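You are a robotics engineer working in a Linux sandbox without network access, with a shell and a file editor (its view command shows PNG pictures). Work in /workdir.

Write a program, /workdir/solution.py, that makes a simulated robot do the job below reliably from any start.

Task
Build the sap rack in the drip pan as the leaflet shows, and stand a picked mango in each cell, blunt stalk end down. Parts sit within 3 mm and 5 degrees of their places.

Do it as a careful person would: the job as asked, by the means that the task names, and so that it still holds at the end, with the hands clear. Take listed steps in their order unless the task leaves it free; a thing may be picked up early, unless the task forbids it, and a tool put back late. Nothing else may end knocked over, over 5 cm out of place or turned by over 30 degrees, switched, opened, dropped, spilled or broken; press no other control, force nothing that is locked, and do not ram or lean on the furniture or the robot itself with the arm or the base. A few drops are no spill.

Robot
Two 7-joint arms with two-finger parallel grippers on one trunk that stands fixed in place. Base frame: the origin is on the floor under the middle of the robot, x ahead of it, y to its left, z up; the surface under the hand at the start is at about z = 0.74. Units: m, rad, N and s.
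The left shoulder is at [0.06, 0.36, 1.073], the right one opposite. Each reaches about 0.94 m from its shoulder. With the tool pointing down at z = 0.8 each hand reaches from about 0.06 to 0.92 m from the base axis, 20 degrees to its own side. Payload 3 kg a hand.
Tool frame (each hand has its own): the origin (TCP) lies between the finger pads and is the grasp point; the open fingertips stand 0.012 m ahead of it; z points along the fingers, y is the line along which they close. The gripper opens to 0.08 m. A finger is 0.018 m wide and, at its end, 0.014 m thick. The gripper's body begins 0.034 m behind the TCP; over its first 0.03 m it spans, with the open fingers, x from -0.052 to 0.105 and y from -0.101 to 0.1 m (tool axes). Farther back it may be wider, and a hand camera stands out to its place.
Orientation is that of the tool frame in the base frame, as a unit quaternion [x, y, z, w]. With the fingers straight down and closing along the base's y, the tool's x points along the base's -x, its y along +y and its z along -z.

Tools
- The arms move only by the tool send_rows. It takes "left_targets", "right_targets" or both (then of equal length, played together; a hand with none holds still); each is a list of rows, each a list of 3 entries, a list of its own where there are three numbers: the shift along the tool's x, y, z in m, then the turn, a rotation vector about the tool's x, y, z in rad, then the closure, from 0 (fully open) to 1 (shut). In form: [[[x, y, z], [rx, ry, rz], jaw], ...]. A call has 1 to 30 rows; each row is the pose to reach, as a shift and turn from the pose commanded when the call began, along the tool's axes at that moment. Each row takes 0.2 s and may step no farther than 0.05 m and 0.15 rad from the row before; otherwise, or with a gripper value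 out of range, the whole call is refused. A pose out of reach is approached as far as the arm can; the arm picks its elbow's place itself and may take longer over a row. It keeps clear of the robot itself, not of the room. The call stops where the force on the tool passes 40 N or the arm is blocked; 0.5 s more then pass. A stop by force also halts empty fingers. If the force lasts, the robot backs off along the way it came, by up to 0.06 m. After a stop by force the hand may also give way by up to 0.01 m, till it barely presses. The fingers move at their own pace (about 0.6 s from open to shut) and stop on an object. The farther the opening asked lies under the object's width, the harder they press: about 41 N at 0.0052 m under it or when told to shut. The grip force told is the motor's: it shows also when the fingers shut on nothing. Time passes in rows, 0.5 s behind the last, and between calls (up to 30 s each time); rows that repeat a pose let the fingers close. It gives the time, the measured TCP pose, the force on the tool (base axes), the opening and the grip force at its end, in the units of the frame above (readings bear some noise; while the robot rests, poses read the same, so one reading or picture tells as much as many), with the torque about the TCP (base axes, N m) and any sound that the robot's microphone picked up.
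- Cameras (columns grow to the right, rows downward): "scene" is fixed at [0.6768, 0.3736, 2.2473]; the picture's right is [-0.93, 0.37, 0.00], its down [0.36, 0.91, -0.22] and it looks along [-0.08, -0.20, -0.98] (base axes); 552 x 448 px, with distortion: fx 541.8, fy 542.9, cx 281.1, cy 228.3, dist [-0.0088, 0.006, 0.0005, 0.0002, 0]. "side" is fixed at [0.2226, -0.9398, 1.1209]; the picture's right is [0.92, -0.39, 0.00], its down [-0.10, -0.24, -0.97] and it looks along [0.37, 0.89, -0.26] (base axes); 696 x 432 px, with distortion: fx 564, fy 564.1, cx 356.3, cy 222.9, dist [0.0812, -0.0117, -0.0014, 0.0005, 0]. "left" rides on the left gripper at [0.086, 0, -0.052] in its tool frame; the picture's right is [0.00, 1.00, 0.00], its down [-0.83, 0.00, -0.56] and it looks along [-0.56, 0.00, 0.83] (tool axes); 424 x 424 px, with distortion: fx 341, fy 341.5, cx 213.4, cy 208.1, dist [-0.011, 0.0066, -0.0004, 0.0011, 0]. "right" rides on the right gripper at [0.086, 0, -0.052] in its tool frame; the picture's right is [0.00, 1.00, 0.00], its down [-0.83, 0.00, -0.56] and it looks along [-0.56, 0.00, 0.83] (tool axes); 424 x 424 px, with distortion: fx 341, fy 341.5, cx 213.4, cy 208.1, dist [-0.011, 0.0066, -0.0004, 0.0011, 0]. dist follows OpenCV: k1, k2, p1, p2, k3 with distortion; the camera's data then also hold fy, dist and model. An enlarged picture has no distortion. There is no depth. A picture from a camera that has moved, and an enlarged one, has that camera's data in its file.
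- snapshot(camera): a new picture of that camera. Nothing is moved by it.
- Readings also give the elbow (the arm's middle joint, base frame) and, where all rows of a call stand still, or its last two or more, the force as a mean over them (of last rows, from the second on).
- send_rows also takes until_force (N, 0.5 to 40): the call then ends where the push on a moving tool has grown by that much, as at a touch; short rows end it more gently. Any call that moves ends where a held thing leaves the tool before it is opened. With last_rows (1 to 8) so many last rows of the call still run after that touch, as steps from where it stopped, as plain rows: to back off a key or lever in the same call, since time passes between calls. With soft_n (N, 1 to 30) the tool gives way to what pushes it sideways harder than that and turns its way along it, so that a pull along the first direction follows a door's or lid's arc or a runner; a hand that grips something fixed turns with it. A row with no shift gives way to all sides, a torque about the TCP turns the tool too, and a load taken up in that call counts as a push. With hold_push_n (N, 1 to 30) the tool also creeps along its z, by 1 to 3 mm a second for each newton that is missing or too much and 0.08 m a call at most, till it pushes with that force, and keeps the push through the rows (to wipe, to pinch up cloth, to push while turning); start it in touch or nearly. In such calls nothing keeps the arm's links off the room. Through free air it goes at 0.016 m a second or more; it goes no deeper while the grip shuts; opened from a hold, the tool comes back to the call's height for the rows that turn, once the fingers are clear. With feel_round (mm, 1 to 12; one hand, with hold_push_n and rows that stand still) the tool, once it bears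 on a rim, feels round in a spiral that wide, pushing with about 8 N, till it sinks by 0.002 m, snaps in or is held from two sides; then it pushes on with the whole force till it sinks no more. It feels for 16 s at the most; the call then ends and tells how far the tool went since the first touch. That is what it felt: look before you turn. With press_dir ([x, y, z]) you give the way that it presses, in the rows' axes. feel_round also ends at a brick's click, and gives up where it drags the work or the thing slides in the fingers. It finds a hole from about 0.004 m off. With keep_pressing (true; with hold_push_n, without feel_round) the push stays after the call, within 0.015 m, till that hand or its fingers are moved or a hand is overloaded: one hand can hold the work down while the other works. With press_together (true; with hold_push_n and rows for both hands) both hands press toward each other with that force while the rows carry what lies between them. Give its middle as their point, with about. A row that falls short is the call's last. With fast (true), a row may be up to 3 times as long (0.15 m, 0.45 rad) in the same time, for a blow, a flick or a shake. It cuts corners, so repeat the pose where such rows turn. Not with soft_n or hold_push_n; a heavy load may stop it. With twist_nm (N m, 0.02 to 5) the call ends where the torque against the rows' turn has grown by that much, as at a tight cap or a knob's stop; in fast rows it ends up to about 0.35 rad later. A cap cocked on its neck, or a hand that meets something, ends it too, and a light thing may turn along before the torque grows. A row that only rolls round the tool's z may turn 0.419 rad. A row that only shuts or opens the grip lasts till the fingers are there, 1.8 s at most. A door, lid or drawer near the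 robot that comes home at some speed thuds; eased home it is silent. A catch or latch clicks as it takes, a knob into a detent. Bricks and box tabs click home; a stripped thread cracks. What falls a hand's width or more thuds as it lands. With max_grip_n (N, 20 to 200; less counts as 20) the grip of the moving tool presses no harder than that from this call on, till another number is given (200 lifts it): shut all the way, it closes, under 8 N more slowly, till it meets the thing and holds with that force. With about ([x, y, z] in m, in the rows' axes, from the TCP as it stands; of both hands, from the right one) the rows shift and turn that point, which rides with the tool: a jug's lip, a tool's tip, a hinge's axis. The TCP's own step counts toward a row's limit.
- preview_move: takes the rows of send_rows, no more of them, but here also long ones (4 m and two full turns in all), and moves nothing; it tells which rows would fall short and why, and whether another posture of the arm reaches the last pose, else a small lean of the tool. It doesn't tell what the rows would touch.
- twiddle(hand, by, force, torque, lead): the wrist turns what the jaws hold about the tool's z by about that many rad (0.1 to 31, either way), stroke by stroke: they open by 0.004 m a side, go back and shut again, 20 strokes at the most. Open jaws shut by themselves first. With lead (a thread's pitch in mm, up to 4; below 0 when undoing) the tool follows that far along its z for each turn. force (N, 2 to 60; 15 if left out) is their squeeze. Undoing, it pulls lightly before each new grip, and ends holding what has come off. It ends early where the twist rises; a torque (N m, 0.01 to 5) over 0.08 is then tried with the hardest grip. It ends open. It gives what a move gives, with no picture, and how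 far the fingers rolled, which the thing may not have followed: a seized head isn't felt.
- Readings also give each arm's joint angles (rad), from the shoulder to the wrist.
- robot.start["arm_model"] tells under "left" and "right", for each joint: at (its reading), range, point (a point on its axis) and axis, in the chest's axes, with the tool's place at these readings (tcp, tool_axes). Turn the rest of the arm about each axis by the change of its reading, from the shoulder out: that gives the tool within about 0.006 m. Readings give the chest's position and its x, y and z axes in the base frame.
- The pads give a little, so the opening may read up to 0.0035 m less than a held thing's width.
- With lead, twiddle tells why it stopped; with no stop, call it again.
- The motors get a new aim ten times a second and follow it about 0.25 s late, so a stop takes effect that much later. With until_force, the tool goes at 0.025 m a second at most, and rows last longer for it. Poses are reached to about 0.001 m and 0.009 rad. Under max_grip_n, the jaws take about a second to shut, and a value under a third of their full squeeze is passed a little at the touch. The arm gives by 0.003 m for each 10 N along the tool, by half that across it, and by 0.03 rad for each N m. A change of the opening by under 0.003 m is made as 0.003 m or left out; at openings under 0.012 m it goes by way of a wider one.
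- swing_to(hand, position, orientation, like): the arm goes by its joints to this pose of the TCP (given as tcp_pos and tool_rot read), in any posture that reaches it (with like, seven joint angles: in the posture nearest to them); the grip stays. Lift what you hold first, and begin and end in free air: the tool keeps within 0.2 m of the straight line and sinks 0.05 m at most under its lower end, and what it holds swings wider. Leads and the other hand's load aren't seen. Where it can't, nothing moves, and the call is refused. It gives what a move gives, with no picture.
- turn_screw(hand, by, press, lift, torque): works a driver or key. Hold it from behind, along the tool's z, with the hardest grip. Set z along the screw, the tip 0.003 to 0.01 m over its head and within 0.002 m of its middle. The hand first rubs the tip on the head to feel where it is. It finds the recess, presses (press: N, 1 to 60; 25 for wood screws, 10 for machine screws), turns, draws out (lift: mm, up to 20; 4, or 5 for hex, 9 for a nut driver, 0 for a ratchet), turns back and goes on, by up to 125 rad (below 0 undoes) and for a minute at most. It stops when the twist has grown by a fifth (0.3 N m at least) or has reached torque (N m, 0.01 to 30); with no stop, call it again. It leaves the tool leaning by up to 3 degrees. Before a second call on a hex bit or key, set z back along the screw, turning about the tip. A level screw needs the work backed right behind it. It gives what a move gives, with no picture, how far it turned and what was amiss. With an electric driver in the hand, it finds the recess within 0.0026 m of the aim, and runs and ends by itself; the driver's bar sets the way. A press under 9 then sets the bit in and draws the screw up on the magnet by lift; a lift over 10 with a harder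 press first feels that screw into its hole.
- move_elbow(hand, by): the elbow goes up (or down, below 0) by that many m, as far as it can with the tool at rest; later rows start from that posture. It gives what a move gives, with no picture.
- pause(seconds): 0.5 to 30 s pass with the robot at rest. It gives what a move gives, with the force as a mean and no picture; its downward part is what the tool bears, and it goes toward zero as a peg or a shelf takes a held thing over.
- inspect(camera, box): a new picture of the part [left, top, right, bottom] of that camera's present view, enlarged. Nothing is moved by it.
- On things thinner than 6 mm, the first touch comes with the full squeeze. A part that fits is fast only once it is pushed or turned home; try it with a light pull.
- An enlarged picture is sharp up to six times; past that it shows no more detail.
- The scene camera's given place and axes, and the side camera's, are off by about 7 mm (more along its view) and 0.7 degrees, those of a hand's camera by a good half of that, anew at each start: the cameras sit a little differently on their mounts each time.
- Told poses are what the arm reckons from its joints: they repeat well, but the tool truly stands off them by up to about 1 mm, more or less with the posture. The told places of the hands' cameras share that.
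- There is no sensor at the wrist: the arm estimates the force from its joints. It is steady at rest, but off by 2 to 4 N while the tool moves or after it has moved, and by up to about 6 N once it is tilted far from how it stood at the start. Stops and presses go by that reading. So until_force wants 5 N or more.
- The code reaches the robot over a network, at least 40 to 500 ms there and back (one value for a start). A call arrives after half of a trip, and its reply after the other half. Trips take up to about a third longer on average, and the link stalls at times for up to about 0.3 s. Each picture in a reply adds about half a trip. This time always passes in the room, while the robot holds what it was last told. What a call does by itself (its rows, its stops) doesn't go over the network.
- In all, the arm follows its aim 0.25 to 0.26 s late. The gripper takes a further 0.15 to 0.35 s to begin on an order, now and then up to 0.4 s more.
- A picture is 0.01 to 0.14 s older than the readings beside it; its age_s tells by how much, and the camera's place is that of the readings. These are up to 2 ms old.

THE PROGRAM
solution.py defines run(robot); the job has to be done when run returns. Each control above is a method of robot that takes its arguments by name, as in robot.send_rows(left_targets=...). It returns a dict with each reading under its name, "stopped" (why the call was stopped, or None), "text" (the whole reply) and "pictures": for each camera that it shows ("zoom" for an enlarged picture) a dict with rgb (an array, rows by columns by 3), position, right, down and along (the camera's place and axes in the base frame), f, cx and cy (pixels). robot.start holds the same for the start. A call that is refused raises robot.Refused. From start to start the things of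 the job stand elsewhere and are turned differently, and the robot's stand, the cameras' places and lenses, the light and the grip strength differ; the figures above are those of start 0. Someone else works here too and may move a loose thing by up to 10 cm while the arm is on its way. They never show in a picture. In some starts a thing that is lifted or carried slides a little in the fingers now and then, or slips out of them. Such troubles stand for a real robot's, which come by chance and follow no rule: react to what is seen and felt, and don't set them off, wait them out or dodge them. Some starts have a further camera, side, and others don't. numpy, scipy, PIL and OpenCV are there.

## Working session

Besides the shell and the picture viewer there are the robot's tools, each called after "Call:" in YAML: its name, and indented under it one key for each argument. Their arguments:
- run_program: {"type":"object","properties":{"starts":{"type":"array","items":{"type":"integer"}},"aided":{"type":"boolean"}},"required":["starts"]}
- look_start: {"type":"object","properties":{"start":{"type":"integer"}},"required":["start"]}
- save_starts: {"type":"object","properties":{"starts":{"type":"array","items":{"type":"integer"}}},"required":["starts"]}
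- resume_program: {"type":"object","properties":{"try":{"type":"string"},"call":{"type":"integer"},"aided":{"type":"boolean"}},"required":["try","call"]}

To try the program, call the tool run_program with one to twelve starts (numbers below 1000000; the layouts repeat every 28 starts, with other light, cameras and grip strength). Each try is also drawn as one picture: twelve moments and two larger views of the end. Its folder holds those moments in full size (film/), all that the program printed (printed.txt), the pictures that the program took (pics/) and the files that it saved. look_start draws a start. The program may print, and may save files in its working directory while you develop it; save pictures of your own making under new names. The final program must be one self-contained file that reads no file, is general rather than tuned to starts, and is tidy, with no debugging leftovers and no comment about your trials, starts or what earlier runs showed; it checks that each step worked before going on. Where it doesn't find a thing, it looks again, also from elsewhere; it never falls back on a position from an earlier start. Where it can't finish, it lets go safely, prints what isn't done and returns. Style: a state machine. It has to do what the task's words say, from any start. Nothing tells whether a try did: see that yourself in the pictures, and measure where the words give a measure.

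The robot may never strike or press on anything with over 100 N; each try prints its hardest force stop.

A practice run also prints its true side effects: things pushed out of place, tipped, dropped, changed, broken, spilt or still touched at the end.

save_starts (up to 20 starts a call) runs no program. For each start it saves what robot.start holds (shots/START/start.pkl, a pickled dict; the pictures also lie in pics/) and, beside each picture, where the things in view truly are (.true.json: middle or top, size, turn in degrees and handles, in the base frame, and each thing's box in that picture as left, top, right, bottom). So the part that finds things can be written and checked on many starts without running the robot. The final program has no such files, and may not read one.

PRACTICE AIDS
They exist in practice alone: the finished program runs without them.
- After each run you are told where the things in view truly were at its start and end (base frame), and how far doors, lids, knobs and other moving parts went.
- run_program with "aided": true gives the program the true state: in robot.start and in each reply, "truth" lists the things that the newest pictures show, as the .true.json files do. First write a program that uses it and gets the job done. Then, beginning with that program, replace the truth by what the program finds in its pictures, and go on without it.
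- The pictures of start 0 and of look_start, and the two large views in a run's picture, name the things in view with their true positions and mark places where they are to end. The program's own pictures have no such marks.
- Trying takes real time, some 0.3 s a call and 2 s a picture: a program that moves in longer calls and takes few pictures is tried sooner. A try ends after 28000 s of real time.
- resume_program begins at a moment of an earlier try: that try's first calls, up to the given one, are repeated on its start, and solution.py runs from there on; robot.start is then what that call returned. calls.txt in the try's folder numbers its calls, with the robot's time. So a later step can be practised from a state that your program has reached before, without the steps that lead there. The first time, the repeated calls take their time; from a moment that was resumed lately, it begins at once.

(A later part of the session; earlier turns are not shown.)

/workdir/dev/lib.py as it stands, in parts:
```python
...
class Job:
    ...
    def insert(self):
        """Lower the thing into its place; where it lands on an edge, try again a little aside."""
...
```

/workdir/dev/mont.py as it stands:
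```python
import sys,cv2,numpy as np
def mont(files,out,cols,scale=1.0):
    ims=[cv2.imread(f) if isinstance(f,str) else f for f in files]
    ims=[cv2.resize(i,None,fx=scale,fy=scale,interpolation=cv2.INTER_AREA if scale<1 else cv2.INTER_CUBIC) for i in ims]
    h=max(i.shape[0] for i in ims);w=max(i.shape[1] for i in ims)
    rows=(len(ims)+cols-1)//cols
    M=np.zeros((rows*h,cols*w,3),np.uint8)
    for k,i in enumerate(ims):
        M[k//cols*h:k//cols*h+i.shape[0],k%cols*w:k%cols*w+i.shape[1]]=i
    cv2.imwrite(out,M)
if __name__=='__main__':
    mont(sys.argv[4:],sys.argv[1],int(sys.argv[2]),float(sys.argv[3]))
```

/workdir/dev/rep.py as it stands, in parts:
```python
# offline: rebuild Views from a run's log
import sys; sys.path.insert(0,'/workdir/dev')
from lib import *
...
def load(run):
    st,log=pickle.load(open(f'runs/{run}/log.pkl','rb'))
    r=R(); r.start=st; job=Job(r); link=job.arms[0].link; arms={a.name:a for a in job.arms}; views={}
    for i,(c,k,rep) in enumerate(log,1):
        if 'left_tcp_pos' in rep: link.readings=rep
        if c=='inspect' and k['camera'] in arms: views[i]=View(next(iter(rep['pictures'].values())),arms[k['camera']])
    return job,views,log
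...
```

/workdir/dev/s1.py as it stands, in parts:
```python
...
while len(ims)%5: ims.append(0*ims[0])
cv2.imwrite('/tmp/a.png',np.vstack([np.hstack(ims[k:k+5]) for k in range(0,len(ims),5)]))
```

Call:
run_program:
  starts: [57,59,60,63,64,65]
  aided: true

```text
start 57: the program ran to its end; ended at 2184 s after 1050 calls; force stops 0; side effects: none; picture: runs/034_start57/film.png
truly, at the start (base frame, m): drip pan middle [0.602, -0.063, 0.753], turned -98.0 degrees; end plate middle [0.513, -0.416, 0.795], turned -19.0 degrees; end plate middle [0.499, -0.455, 0.795], turned -19.0 degrees; cell divider middle [0.554, -0.296, 0.766], turned -19.0 degrees; cell divider middle [0.54, -0.336, 0.766], turned -19.0 degrees; cell divider middle [0.527, -0.376, 0.766], turned -19.0 degrees; bearer rod middle [0.688, 0.312, 0.761], turned -74.0 degrees; side rail middle [0.769, 0.334, 0.766], turned -74.0 degrees; bearer rod middle [0.728, 0.323, 0.761], turned -74.0 degrees; side rail middle [0.81, 0.346, 0.766], turned -74.0 degrees; picked mango middle [0.77, -0.259, 0.763], turned 3.0 degrees; picked mango middle [0.711, -0.374, 0.763], turned -5.0 degrees; picked mango middle [0.691, -0.48, 0.763], turned -13.0 degrees; picked mango middle [0.773, -0.112, 0.763], turned -59.0 degrees; plate stand middle [0.527, -0.376, 0.75], turned -109.0 degrees; rail rest middle [0.749, 0.329, 0.751], turned -74.0 degrees
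truly, at the end (base frame, m): drip pan middle [0.602, -0.063, 0.753], turned -98.0 degrees; end plate middle [0.62, 0.074, 0.792], turned -8.0 degrees; end plate middle [0.584, -0.2, 0.792], turned 172.0 degrees; cell divider middle [0.611, 0.005, 0.821], turned 172.0 degrees; cell divider middle [0.593, -0.131, 0.821], turned 172.0 degrees; cell divider middle [0.602, -0.063, 0.821], turned -8.0 degrees; bearer rod middle [0.585, -0.061, 0.784], turned -98.0 degrees; side rail middle [0.568, -0.058, 0.821], turned -98.0 degrees; bearer rod middle [0.62, -0.065, 0.784], turned -98.0 degrees; side rail middle [0.637, -0.068, 0.821], turned -98.0 degrees; picked mango middle [0.594, -0.167, 0.841], turned 146.0 degrees; picked mango middle [0.6, -0.096, 0.84], turned -25.0 degrees; picked mango middle [0.609, -0.029, 0.839], turned -50.0 degrees; picked mango middle [0.624, 0.037, 0.838], turned 177.0 degrees
carry: the end plate has slipped out of the fingers
choose: there is no way to bring the next end plate to the rack
choose: there is no way to bring the next end plate to the rack
choose: there is no way to bring the next end plate to the rack
choose: there is no way to bring the next end plate to the rack
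choose: there is no way to bring the next end plate to the rack
choose: there is no way to bring the next end plate to the rack
choose: there is no way to bring the next end plate to the rack
choose: there is no way to bring the next end plate to the rack
approach: the drip pan is not where it was
carry: the side rail has slipped out of the fingers
carry: the cell divider has slipped out of the fingers
The rack is built and the mangoes stand in it.

start 59: the program ran to its end; ended at 1121 s after 689 calls; force stops 0; side effects: none; picture: runs/034_start59/film.png
truly, at the start (base frame, m): drip pan middle [0.449, 0.108, 0.753], turned 149.0 degrees; end plate middle [0.392, -0.259, 0.795], turned -36.0 degrees; end plate middle [0.367, -0.293, 0.795], turned -36.0 degrees; cell divider middle [0.466, -0.158, 0.766], turned -36.0 degrees; cell divider middle [0.441, -0.192, 0.766], turned -36.0 degrees; cell divider middle [0.417, -0.225, 0.766], turned -36.0 degrees; bearer rod middle [0.493, 0.442, 0.761], turned -103.0 degrees; side rail middle [0.576, 0.423, 0.766], turned -103.0 degrees; bearer rod middle [0.534, 0.433, 0.761], turned -103.0 degrees; side rail middle [0.617, 0.414, 0.766], turned -103.0 degrees; picked mango middle [0.712, -0.093, 0.763], turned 20.0 degrees; picked mango middle [0.599, -0.199, 0.763], turned 4.0 degrees; picked mango middle [0.643, -0.36, 0.763], turned 39.0 degrees; picked mango middle [0.713, 0.109, 0.763], turned -99.0 degrees; rail rest middle [0.555, 0.428, 0.751], turned -103.0 degrees; plate stand middle [0.417, -0.225, 0.75], turned -126.0 degrees
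truly, at the end (base frame, m): drip pan middle [0.449, 0.108, 0.753], turned 149.0 degrees; end plate middle [0.331, 0.179, 0.792], turned 59.0 degrees; end plate middle [0.568, 0.038, 0.792], turned 59.0 degrees; cell divider middle [0.39, 0.144, 0.821], turned -121.0 degrees; cell divider middle [0.509, 0.073, 0.821], turned -120.0 degrees; cell divider middle [0.45, 0.108, 0.821], turned -120.0 degrees; bearer rod middle [0.459, 0.123, 0.784], turned -31.0 degrees; side rail middle [0.467, 0.138, 0.821], turned -31.0 degrees; bearer rod middle [0.441, 0.093, 0.784], turned -31.0 degrees; side rail middle [0.432, 0.079, 0.821], turned -31.0 degrees; picked mango middle [0.364, 0.159, 0.838], turned 144.0 degrees; picked mango middle [0.419, 0.13, 0.839], turned -36.0 degrees; picked mango middle [0.539, 0.057, 0.84], turned 19.0 degrees; picked mango middle [0.479, 0.094, 0.839], turned -23.0 degrees
carry: the end plate has slipped out of the fingers
carry: the side rail has slipped out of the fingers
carry: the cell divider has slipped out of the fingers
The rack is built and the mangoes stand in it.

start 60: the program ran to its end; ended at 1366 s after 853 calls; force stops 0; side effects: none; picture: runs/034_start60/film.png
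truly, at the start (base frame, m): drip pan middle [0.422, -0.014, 0.753], turned 146.0 degrees; end plate middle [0.459, -0.385, 0.795], turned -28.0 degrees; end plate middle [0.439, -0.422, 0.795], turned -28.0 degrees; cell divider middle [0.519, -0.275, 0.766], turned -28.0 degrees; cell divider middle [0.499, -0.312, 0.766], turned -28.0 degrees; cell divider middle [0.479, -0.348, 0.766], turned -28.0 degrees; bearer rod middle [0.444, 0.32, 0.761], turned -62.0 degrees; side rail middle [0.518, 0.36, 0.766], turned -62.0 degrees; bearer rod middle [0.481, 0.34, 0.761], turned -62.0 degrees; side rail middle [0.555, 0.38, 0.766], turned -62.0 degrees; picked mango middle [0.712, -0.219, 0.763], turned -8.0 degrees; picked mango middle [0.683, -0.317, 0.763], turned -15.0 degrees; picked mango middle [0.667, -0.435, 0.763], turned 11.0 degrees; picked mango middle [0.7, -0.098, 0.763], turned -81.0 degrees; plate stand middle [0.479, -0.348, 0.75], turned -118.0 degrees; rail rest middle [0.5, 0.35, 0.751], turned -62.0 degrees
truly, at the end (base frame, m): drip pan middle [0.422, -0.014, 0.753], turned 146.0 degrees; end plate middle [0.307, 0.063, 0.792], turned -124.0 degrees; end plate middle [0.536, -0.091, 0.792], turned 56.0 degrees; cell divider middle [0.365, 0.025, 0.822], turned 56.0 degrees; cell divider middle [0.479, -0.052, 0.822], turned 56.0 degrees; cell divider middle [0.422, -0.014, 0.822], turned -124.0 degrees; bearer rod middle [0.411, -0.028, 0.784], turned -34.0 degrees; side rail middle [0.441, 0.015, 0.822], turned 146.0 degrees; bearer rod middle [0.431, 0.001, 0.784], turned -34.0 degrees; side rail middle [0.403, -0.042, 0.821], turned 146.0 degrees; picked mango middle [0.513, -0.069, 0.841], turned -141.0 degrees; picked mango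 middle [0.389, 0.011, 0.839], turned -28.0 degrees; picked mango middle [0.332, 0.05, 0.839], turned -31.0 degrees; picked mango middle [0.446, -0.028, 0.839], turned -30.0 degrees
carry: the end plate has slipped out of the fingers
carry: the side rail has slipped out of the fingers
choose: one side rail is missing
carry: swing_to was refused: it found no way there; nothing moved
carry: the cell divider has slipped out of the fingers
The rack is built and the mangoes stand in it.

start 63: the program ran to its end; ended at 1360 s after 804 calls; force stops 0; side effects: none; picture: runs/034_start63/film.png
truly, at the start (base frame, m): drip pan middle [0.468, 0.022, 0.753], turned -153.0 degrees; end plate middle [0.468, -0.321, 0.795], turned -28.0 degrees; end plate middle [0.449, -0.358, 0.795], turned -28.0 degrees; cell divider middle [0.528, -0.211, 0.766], turned -28.0 degrees; cell divider middle [0.508, -0.248, 0.766], turned -28.0 degrees; cell divider middle [0.488, -0.284, 0.766], turned -28.0 degrees; bearer rod middle [0.445, 0.321, 0.761], turned -82.0 degrees; side rail middle [0.529, 0.333, 0.766], turned -82.0 degrees; bearer rod middle [0.487, 0.327, 0.761], turned -82.0 degrees; side rail middle [0.571, 0.339, 0.766], turned -82.0 degrees; picked mango middle [0.73, -0.141, 0.763], turned 20.0 degrees; picked mango middle [0.783, -0.28, 0.763], turned -4.0 degrees; picked mango middle [0.721, -0.377, 0.763], turned -13.0 degrees; picked mango middle [0.717, 0.092, 0.763], turned -72.0 degrees; rail rest middle [0.508, 0.33, 0.751], turned -82.0 degrees; plate stand middle [0.488, -0.284, 0.75], turned -118.0 degrees
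truly, at the end (base frame, m): drip pan middle [0.468, 0.022, 0.753], turned -153.0 degrees; end plate middle [0.345, -0.04, 0.792], turned -64.0 degrees; end plate middle [0.592, 0.083, 0.792], turned -63.0 degrees; cell divider middle [0.53, 0.053, 0.821], turned 117.0 degrees; cell divider middle [0.468, 0.022, 0.821], turned -64.0 degrees; cell divider middle [0.407, -0.009, 0.821], turned -64.0 degrees; bearer rod middle [0.476, 0.006, 0.784], turned -153.0 degrees; side rail middle [0.453, 0.053, 0.821], turned -153.0 degrees; bearer rod middle [0.46, 0.037, 0.784], turned -153.0 degrees; side rail middle [0.483, -0.009, 0.821], turned -153.0 degrees; picked mango middle [0.504, 0.037, 0.838], turned -170.0 degrees; picked mango middle [0.377, -0.025, 0.838], turned -177.0 degrees; picked mango middle [0.441, 0.007, 0.838], turned -145.0 degrees; picked mango middle [0.559, 0.073, 0.841], turned -64.0 degrees
carry: the end plate has slipped out of the fingers
carry: the side rail has slipped out of the fingers
carry: the cell divider has slipped out of the fingers
The rack is built and the mangoes stand in it.

start 64: the program ran to its end; ended at 2055 s after 1168 calls; force stops 0; side effects: none; picture: runs/034_start64/film.png
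truly, at the start (base frame, m): drip pan middle [0.66, 0.108, 0.753], turned -82.0 degrees; end plate middle [0.542, -0.276, 0.795], turned -32.0 degrees; end plate middle [0.52, -0.311, 0.795], turned -32.0 degrees; cell divider middle [0.609, -0.169, 0.766], turned -32.0 degrees; cell divider middle [0.587, -0.205, 0.766], turned -32.0 degrees; cell divider middle [0.565, -0.24, 0.766], turned -32.0 degrees; bearer rod middle [0.629, 0.499, 0.761], turned -108.0 degrees; side rail middle [0.709, 0.473, 0.766], turned -108.0 degrees; bearer rod middle [0.669, 0.486, 0.761], turned -108.0 degrees; side rail middle [0.749, 0.46, 0.766], turned -108.0 degrees; picked mango middle [0.795, -0.14, 0.763], turned 6.0 degrees; picked mango middle [0.766, -0.218, 0.763], turned 0.0 degrees; picked mango middle [0.854, -0.327, 0.763], turned -32.0 degrees; picked mango middle [0.83, 0.033, 0.763], turned -109.0 degrees; plate stand middle [0.565, -0.24, 0.75], turned -122.0 degrees; rail rest middle [0.689, 0.479, 0.751], turned -108.0 degrees
truly, at the end (base frame, m): drip pan middle [0.66, 0.108, 0.753], turned -82.0 degrees; end plate middle [0.64, 0.245, 0.792], turned 8.0 degrees; end plate middle [0.678, -0.029, 0.792], turned 8.0 degrees; cell divider middle [0.642, -0.094, 0.742], turned -14.0 degrees; cell divider middle [0.659, 0.108, 0.821], turned -172.0 degrees; cell divider middle [0.649, 0.176, 0.821], turned -172.0 degrees; bearer rod middle [0.676, 0.11, 0.784], turned -82.0 degrees; side rail middle [0.693, 0.113, 0.821], turned -82.0 degrees; bearer rod middle [0.642, 0.105, 0.784], turned -82.0 degrees; side rail middle [0.625, 0.103, 0.821], turned -82.0 degrees; picked mango middle [0.674, 0.005, 0.84], turned 10.0 degrees; picked mango middle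 [0.644, 0.206, 0.838], turned 75.0 degrees; picked mango middle [0.665, 0.073, 0.839], turned -4.0 degrees; picked mango middle [0.655, 0.141, 0.84], turned -5.0 degrees
carry: the end plate has slipped out of the fingers
carry: the side rail has slipped out of the fingers
carry: the cell divider has slipped out of the fingers
choose: there is no way to bring the next cell divider to the rack
choose: there is no way to bring the next cell divider to the rack
choose: there is no way to bring the next cell divider to the rack
choose: there is no way to bring the next cell divider to the rack
choose: there is no way to bring the next cell divider to the rack
inspect: something has left the rack
choose: there is no way to bring the next cell divider to the rack
choose: there is no way to bring the next cell divider to the rack
choose: there is no way to bring the next cell divider to the rack
choose: there is no way to bring the next cell divider to the rack
Not seen in place: cell divider.

start 65: the program ran to its end; ended at 1576 s after 722 calls; force stops 0; side effects: none; picture: runs/034_start65/film.png
truly, at the start (base frame, m): drip pan middle [0.521, 0.115, 0.753], turned 129.0 degrees; end plate middle [0.576, -0.269, 0.795], turned -1.0 degrees; end plate middle [0.575, -0.311, 0.795], turned -1.0 degrees; cell divider middle [0.578, -0.143, 0.766], turned -1.0 degrees; cell divider middle [0.578, -0.185, 0.766], turned -1.0 degrees; cell divider middle [0.577, -0.227, 0.766], turned -1.0 degrees; bearer rod middle [0.728, 0.347, 0.761], turned -85.0 degrees; side rail middle [0.812, 0.355, 0.766], turned -85.0 degrees; bearer rod middle [0.769, 0.351, 0.761], turned -85.0 degrees; side rail middle [0.854, 0.359, 0.766], turned -85.0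 degrees; picked mango middle [0.852, -0.102, 0.763], turned -3.0 degrees; picked mango middle [0.819, -0.206, 0.763], turned -8.0 degrees; picked mango middle [0.829, -0.333, 0.763], turned 17.0 degrees; picked mango middle [0.859, 0.09, 0.763], turned -68.0 degrees; plate stand middle [0.577, -0.227, 0.75], turned -91.0 degrees; rail rest middle [0.791, 0.353, 0.751], turned -85.0 degrees
truly, at the end (base frame, m): drip pan middle [0.521, 0.115, 0.753], turned 129.0 degrees; end plate middle [0.574, -0.241, 0.795], turned -2.0 degrees; end plate middle [0.572, -0.265, 0.797], turned -2.0 degrees; cell divider middle [0.577, -0.12, 0.766], turned 179.0 degrees; cell divider middle [0.576, -0.163, 0.766], turned -2.0 degrees; cell divider middle [0.575, -0.205, 0.766], turned -2.0 degrees; bearer rod middle [0.728, 0.347, 0.761], turned -85.0 degrees; side rail middle [0.812, 0.355, 0.766], turned -85.0 degrees; bearer rod middle [0.769, 0.351, 0.761], turned -85.0 degrees; side rail middle [0.854, 0.359, 0.766], turned -85.0 degrees; picked mango middle [0.852, -0.102, 0.763], turned -3.0 degrees; picked mango middle [0.819, -0.206, 0.763], turned -8.0 degrees; picked mango middle [0.829, -0.333, 0.763], turned 17.0 degrees; picked mango middle [0.859, 0.09, 0.763], turned -68.0 degrees
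carry: the end plate has slipped out of the fingers
choose: there is no way to bring the next end plate to the rack
grasp: the fingers missed the end plate
grasp: the right hand did not get to its goal: stopped in row 8 (right hand): the force on the tool changed by as much as was asked; the commanded pose now lies on the row's line, as far along as the tool got
grasp: the fingers missed the end plate
grasp: the right hand did not get to its goal: it fell short
grasp: the fingers missed the end plate
choose: there is no way to bring the next end plate to the rack
grasp: the fingers missed the end plate
insert: the cell divider does not go into its place
choose: there is no way to bring the next end plate to the rack
insert: the plate stand is not where it was
choose: there is no way to bring the next end plate to the rack
Not seen in place: end plate, end plate, bearer rod, bearer rod, side rail, side rail, cell divider, cell divider, cell divider, mango, mango, mango, mango.
```

```bash
cd /workdir; python3 dev/rp.py 034 | sed 's/there is no way to bring the next/noway/g' | cut -c1-1900
```

```text
034_start57 pla0r divNr pla1r <[133] SABOTAGE end plate way> <[138] lies [([584, -201, 792], 2), ([626, -157, 795], 57)]> !![138] the end plate has slipped out of the fingers!! !![169] noway end plate to the rack!! !![201] noway end plate to the rack!! !![233] noway end plate to the rack!! !![263] noway end plate to the rack!! !![295] noway end plate to the rack!! !![327] noway end plate to the rack!! !![357] noway end plate to the rack!! !![389] noway end plate to the rack!! <[416] OFFSEAT end plate None [ 0.49 -0.67  3.31] [0.27 1.35]> <[416] OFFSEAT end plate None [ 0.51 -0.68  3.35] [0.3  1.35]> pla1l pla0r !![466] the drip pan is not where it was!! <[498] rescue left end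 plate cost 1.6> pla0r rod0l rod1l {f627 rod 0.77 3,0,-1,-0,0,-0} rai0l <[659] SABOTAGE side rail goal> <[663] lies [([769, 334, 766], 0), ([636, -67, 821], 0)]> !![663] the side rail has slipped out of the fingers!! rai1l div0r div1r div2r <[826] SABOTAGE cell divider goal> <[832] lies [([612, 5, 821], 0), ([593, -131, 821], 0), ([602, -63, 821], 0)]> !![832] the cell divider has slipped out of the fingers!! man3r(5,-19,up,az180) {f741 man 0.86 4,1,-3,4,0,1} L13 man2r(26,-15,un,az-45) {f755 man 0.85 1,-0,-3,-2,1,0} L1 man1r(26,-15,un,az-45) L3 man0r(5,-19,up,az-90) {f783 man 0.66 4,1,-2,3,-0,-2} man0r(5,-23,up,az-90) L10 T:t93 h125,t89 h120,t89 h119,t77 h126

034_start59 pla0r <[56] SABOTAGE end plate way> <[60] lies [([392, -259, 795], 0), ([598, -69, 742], 90)]> !![60] the end plate has slipped out of the fingers!! <[94] rescue right end plate cost 1.4> pla0l {f146 pla 0.29 0,-0,-0,-0,-0,0} {f147 pla 0.91 -1,0,3,-0,2,0} pla1r rod0l ~ins rod1l rai0l <[299] SABOTAGE side rail goal> <[304] lies [([467, 138, 821], 0), ([617, 414, 766], 0)]> !![304] the side rail has slipped out of the fingers!! rai1l div0r ref[394] ref[395] ref[396] div1l div2r <[472] SABOTAGE cell divider goal> <[477] lies [([390, 144, 821], 0), ([509, 73, 821], 0), ([450, 108, 821], 0)]> !![477] the cell divider has slipped out of the fingers!! man3l(20,-19,up,az180) L1 man2l(26,-15,un,az-45) L1 man1l(48,-15,un,az-45) L4 man0r(48,-15,un,az-45) L2 T:t90 h122,t87 h123,t88 h119,t87 h123

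034_start60 pla0r <[57] SABOTAGE end plate way> <[62] lies [([459, -385, 795], 0), ([538, -88, 800], 10)]> !![62] the end plate has slipped out of the fingers!! <[89] OFFSEAT end plate None [-0.41 -4.03  7.43] [9.79 0.24]> pla0l pla1r rod0l rod1l rai0l <[268] SABOTAGE side rail way> <[271] lies [([518, 360, 766], 0), ([562, 230, 762], 90)]> !![271] the side rail has slipped out of the fingers!! rai0l !![344] one side rail is missing!! <[378] rescue left side rail cost 0.2> rai1r ref[409] ref[409] ref[409] !![409] swing_to was refused: it found no way there; nothing moved!! rai1r div0l div1l <[508] SABOTAGE cell divider way> <[512] lies [([425, -259, 742], 90), ([479, -52, 821], 0), ([479, -349, 766], 0)]> !![512] the cell divider has slipped out of the fingers!! <[546] rescue right cell divider cost 1.8> divNl div1r div2r man3r(26,-15,un,az-45) L2 man2r(26,-15,un,az-45) L1 man1r(26,-15,un,az-45) {f443 man 0.35 0,-0,-0,2,-0,0} {f444 man 0.35 0,-0,0,1,0,0} {f445 man 0.36 0,-0,1,1,-3,0} L3 man0r(5,-19,up,az-90) {f455 man 0.83 3,0,-1,3,-1,0} L5 T:t91 h122,t84 h127,t87 h123,t84 h127

034_start63 pla0r <[58] SABOTAGE end plate way> <[63] lies [([445, -140, 751], 90), ([448, -358, 795], 0)]> !![63] the end plate has slipped out of the fingers!! <[96] rescue right end plate cost 0.2> pla0l pla1r rod0l rod1l rai0l rai1l <[339] SABOTAGE side rail store> <[342] lies [([528, 331, 766], 0), ([484, -10, 821], 0)]> !![342] the side rail has slipped out of the fingers!! rai1l div0l div1r div2r <[523] SABOTAGE cell divider store> <[526] lies [([552, -174, 742], 90), ([468, 22, 821], 0), ([407, -9, 821], 0)]> !![526] the cell divider has slipped out of the fingers!! <[564] rescue right cell divider cost 0.4> div2l man3l(20,-15,up,az90) {f341 man 0.80 3,0,-0,-0,-0,-1} L7 man2r(10,-19,un,az-15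) L3 man1r(10,-19,un,az-15) L4 man0r(5,-19,up,az0) {f381 man 0.78 3,0,-2,1,-1,0} L3 T:t90 h123,t91 h120,t88 h123,t90 h122

034_start64 manNl(-2,0,un,az132) ~lay pla0r <[83] SABOTAGE end plate store> <[86] lies [([542, -276, 795], 0), ([515, -315, 795], 8)]> !![86] the end plate has slipped out of the fingers!! pla0r pla1l rod0l rod1l rai0l rai1l <[351] SABOTAGE side rail goal> <[357] lies [([694, 114, 821], 0), ([625, 103, 836], 38)]> !![357] the side rail has slipped out of the fingers!! <[393] rescue left side rail cost 0.9> rai1r div0l <[468] SABOTAGE cell divider way> <[471] lies [([642, -94, 742], 90), ([587, -205, 766], 0), ([564, -240, 766], 0)]> !![471] the cell divider has slipped out of the fingers!! div0r div1r !![583] noway cell divider to the rack!! !![617] noway cell divider to the rack!! !![654] noway cell divider to the rack!! !![691] noway cell divider to the rack!! !![726] noway cell divider to the rack!! <[755] OFFSEAT cell divider None [ 0.66 -2.65  3.51] [0.63 1.03]> <[755] OFFSEAT cell divider None [-0.54  1.64  2.97] [0.6  0.58]> div1r div2l man3r(20,-19,up,az180) {f598 man 0.83 3,0,-1,-0,0,-0} L2 man2l(48,-15,un,az-45) L3 man1r(48,-15,un,az-45) {f624 man 0.89 2,0,-3,-5,1,-0} man1r(48,-17,un,az-45) L2 man0r(20,-19,up,az-90) L4 !![1017] something has left the rack!! !![1053] noway cell divider to the rack!! !![1088] noway cell divider to the rack!! !![1125] noway cell divider to the rack!! !![1162] noway cell divider to the rack!! T:t90 h123,t91 h122,t88 h121,t87 h123

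034_start65 pla0r <[55] SABOTAGE end plate store> <[58] lies [([576, -263, 795], 8), ([576, -287, 797], 32)]> !![58] the end plate has slipped out of the fingers!! !![92] noway end plate to the rack!! pla0l !![144] the fingers missed the end plate!! pla1r ~gra !![191] the right hand did not get to its goal: stopped in row 8 (r!! pla1l ~gra !![244] the fingers missed the end plate!! manNr(-20,-16,un,az-90) pla0r ~gra ~gra !![296] the right hand did not get to its goal: it fell short!! manNr(-20,-16,un,az-90) pla1r ~gra !![351] the fingers missed the end plate!! !![386] noway end plate to the rack!! pla0l !![439] the fingers missed the end plate!! divNr ~ins ~ins ~ins ~ins ~ins !![539] the cell divider does not go into its place!! divNr !![583] noway end plate to the rack!! divNl {f758 sta 0.41 0,-0,0,0,-0,0} ~ins ~ins {f762 sta 0.36 1,2,0,-0,0,-0} !![666] the plate stand is not where it was!! divNl !![715] noway end plate to the rack!! T:t6 h62,t6 h62,t6 h62,t6 h62
```

```bash
cd /workdir; f=runs/034_start64/debug.txt; grep -n "^\[755\]\|^\[75[0-9]\]" $f | cut -c1-170 | head -70
```

```text
985:[755] fit539 drip pan share 0.84 moved [ 0.02  0.29 -0.56  0.06  0.05 -0.08] at [658.95 108.14 739.64] 97.9
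986:[755] fit540 drip pan share 0.19 moved [ 1.06  0.4  -0.82  0.07  0.13 -0.08] at [659.53 103.21 739.35] 97.9
987:[755] fit541 drip pan share 0.22 moved [-1.2   0.12 -0.87  0.01  0.13 -0.12] at [658.45 112.89 739.35] 97.8
988:[755] fit542 end plate share 0.81 moved [-0.36  0.24 -0.14  0.28  0.18  0.  ] at [678.28 -28.76 744.07] -172.1
989:[755] SEAT end plate 0 [-0.01 -0.21 -0.14] [0.18 0.28]
990:[755] fit543 end plate share 0.84 moved [ 0.71 -1.62 -1.06 -0.46  0.01 -0.04] at [639.09 246.33 744.01] -172.2
991:[755] SEAT end plate 1 [ 1.23  0.73 -1.07] [0.04 0.47]
992:[755] fit544 side rail share 0.77 moved [ 0.32  0.16 -1.12  0.46  0.17  0.  ] at [693.02 112.99 802.48] 97.9
993:[755] SEAT side rail 0 [ 0.38  0.01 -1.12] [0.17 0.46]
994:[755] fit545 side rail share 0.70 moved [ 0.45  0.3  -1.15  0.21  0.19  0.03] at [624.51 103.62 802.52] 97.9
995:[755] fit546 side rail share 0.72 moved [ 0.02  0.03 -0.01  0.04  0.    0.  ] at [624.48 103.64 802.51] 97.9
996:[755] fit547 side rail share 0.70 moved [0.44 0.31 1.32 0.21 0.2  0.03] at [624.51 103.62 802.49] 97.9
997:[755] SEAT side rail 1 [ 0.53  0.25 -1.17] [0.2  0.25]
998:[755] fit548 cell divider share 0.61 moved [-2.07 -0.69  2.75 -0.69  0.49 -0.02] at [670.48  40.57 806.17] -172.1
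999:[755] fit549 cell divider share 0.67 moved [-0.78 -0.3   0.76 -0.35  0.14 -0.01] at [671.21  40.96 806.94] -172.1
1000:[755] fit550 cell divider share 0.61 moved [-2.07 -0.69  2.75 -0.69  0.49 -0.02] at [670.48  40.57 806.17] -172.1
1001:[755] OFFSEAT cell divider None [ 0.66 -2.65  3.51] [0.63 1.03]
1002:[755] fit551 cell divider share 0.71 moved [ 1.19  0.3   2.41 -0.45  0.46 -0.31] at [657.92 107.49 806.05] -172.4
1003:[755] fit552 cell divider share 0.70 moved [ 0.29  0.08  0.56 -0.04  0.05  0.  ] at [657.63 107.36 806.61] -172.4
1004:[755] fit553 cell divider share 0.70 moved [-0.75  0.43  0.62 -0.46  0.31 -0.28] at [657.38 107.28 806.76] -172.4
1005:[755] OFFSEAT cell divider None [-0.54  1.64  2.97] [0.6  0.58]
1006:[755] fit554 mango share 0.77 moved [-2.22 -0.31 -0.09  0.   -0.01  2.36] at [432.52  27.35 763.17] 42.4
1007:[755] fit555 mango share 0.46 moved [-0.17  1.14 -0.02  0.    0.01  0.63] at [430.51  27.96 763.5 ] 34.1
1008:[755] fit556 mango share 0.37 moved [-0.1   1.7   0.03 -0.    0.08  1.73] at [443.05  23.66 763.52] -143.6
1009:[755] fit557 mango share 0.45 moved [ 1.83 -0.   -0.02 -0.    0.03 -1.88] at [436.61  27.83 763.72] -138.1
1010:[755] fit558 mango share 0.43 moved [ 1.1   0.65  0.03  0.   -0.04  1.08] at [ 858.73 -336.9   763.65] 145.8
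1011:[755] fit559 mango share 0.48 moved [-0.46 -0.21  0.01  0.    0.   -1.7 ] at [ 860.28 -333.41  763.45] 151.7
1012:[755] fit560 mango share 0.80 moved [-0.54  1.09 -0.1  -0.    0.28  3.21] at [ 852.2  -327.81  763.34] -32.1
1013:[755] fit561 mango share 0.36 moved [-0.35  0.33  0.09  0.   -0.15 -0.12] at [ 847.56 -337.16  763.37] -24.6
1014:[755] fit562 mango share 0.28 moved [ 0.84 -0.06 -0.    0.   -0.04  0.12] at [ 772.18 -222.87  763.59] 175.4
1015:[755] fit563 mango share 0.44 moved [ 0.16  0.05  0.03 -0.    0.09 -1.3 ] at [ 772.84 -218.95  763.49] -178.1
1016:[755] fit564 mango share 0.85 moved [ 0.43 -0.64 -0.12  0.    0.08 -0.63] at [ 765.45 -219.63  763.43] -0.0
1017:[755] fit565 mango share 0.44 moved [ 0.34  1.91 -0.03  0.   -0.07 -0.37] at [ 765.53 -228.86  763.56] 6.3
1018:[755] fit566 mango share 0.80 moved [ 0.51  0.46 -0.16  0.    0.2   0.42] at [ 795.49 -141.5   763.39] 5.1
1019:[755] fit567 mango share 0.41 moved [ 1.72  0.22  0.01  0.   -0.03  0.22] at [ 796.7  -149.76  763.68] 15.1
1020:[755] fit568 mango share 0.41 moved [ 2.05 -0.47  0.01 -0.    0.01 -1.32] at [ 801.1  -141.15  763.73] 167.5
1021:[755] fit569 mango share 0.45 moved [ 1.26  0.73 -0.   -0.    0.02  0.98] at [ 801.69 -137.37  763.64] -176.3
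1022:[755] fit570 cell divider share 0.70 moved [-0.52 -0.87  1.35 -1.44  1.42  0.08] at [668.91  40.54 804.77] -172.1
1023:[755] fit571 cell divider share 0.75 moved [-0.41 -0.05  0.68  0.23  0.57  0.01] at [669.3   40.62 805.46] -172.1
1024:[755] fit572 cell divider share 0.65 moved [-0.77 -1.09 -9.33 -0.86  0.23  0.02] at [671.61  41.12 809.09] -172.1
1025:[755] SEAT cell divider 0 [ 0.53 -0.29  2.02] [1.99 1.21]
1026:[755]    drip pan None [658.95 108.14 739.64] 97.9 up 1.0
1027:[755]    plate stand None [ 564.71 -240.37  740.69] -32.2 up 1.0
1028:[755]    end plate 1 [640.02 244.82 745.07] -172.1 up 1.0
1029:[755]    cell divider None [671.21  40.96 806.94] -172.1 up 1.0
1030:[755]    cell divider None [657.63 107.36 806.61] -172.4 up 1.0
1031:[755]    rail rest None [689.79 479.14 740.26] -108.1 up 1.0
1032:[755]    bearer rod 0 [675.85 110.35 783.62] 97.9 up 1.0
1033:[755]    bearer rod 1 [642.18 105.68 783.65] 97.9 up 1.0
1034:[755]    side rail 0 [693.22 112.69 803.6 ] 97.9 up 1.0
1035:[755]    leaflet None [913.11  14.86 740.26] -87.5 up 1.0
1036:[755]    end plate 0 [677.9  -28.57 744.21] -172.1 up 1.0
1037:[755]    side rail 1 [624.87 103.22 803.67] 97.9 up 1.0
1038:[755]    mango None [432.52  27.35 763.17] 42.4 up 1.0
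1039:[755]    mango None [ 852.2  -327.81  763.34] -32.1 up 1.0
1040:[755]    mango None [ 765.45 -219.63  763.43] -0.0 up 1.0
1041:[755]    mango None [ 795.49 -141.5   763.39] 5.1 up 1.0
1042:[755]    cell divider 0 [668.51  39.61 803.42] -172.1 up 1.0
1043:[755] == choose cpu 295s real 968s
1044:[755] plan right cell divider seat 1 cost 0.9 lean 0 x 0 camx 1.0 az 180 [ 0.62  0.8   0.07  1.14 -0.05  1.19  0.55]
1045:[755] == approach cpu 299s real 973s
1046:[758] right at [ 300.6 -579.8 1180.1] F [ 0.3  3.3 -0.6] w 0.0155 g 0.0
```

```bash
cd /workdir; cat > dev/s6.py <<'E'
# python3 dev/s6.py run:call ... -> the pictures of the last n inspect calls up to that call
import sys; sys.path.insert(0,'/workdir/dev')
from rep import *
ims=[]
for a in sys.argv[1:]:
    run,c,n=a.split(':')
    st,log=pickle.load(open(f'runs/{run}/log.pkl','rb'))
    ids=[i for i in range(int(c)) if log[i][0]=='inspect'][-int(n):]
    for i in ids:
        im=np.ascontiguousarray(next(iter(log[i][2]['pictures'].values()))['rgb'][...,::-1]); im=cv2.resize(im,(400,400))
        cv2.putText(im,f"{run[9:]}:{i+1}",(4,16),0,0.55,(0,255,255),1); ims.append(im)
while len(ims)%4: ims.append(0*ims[0])
cv2.imwrite('/tmp/a.png',np.vstack([np.hstack(ims[k:k+4]) for k in range(0,len(ims),4)]))
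E
python3 dev/s6.py 034_start57:169:4 034_start64:583:4 034_start65:92:4
```

```text
(no output)
```

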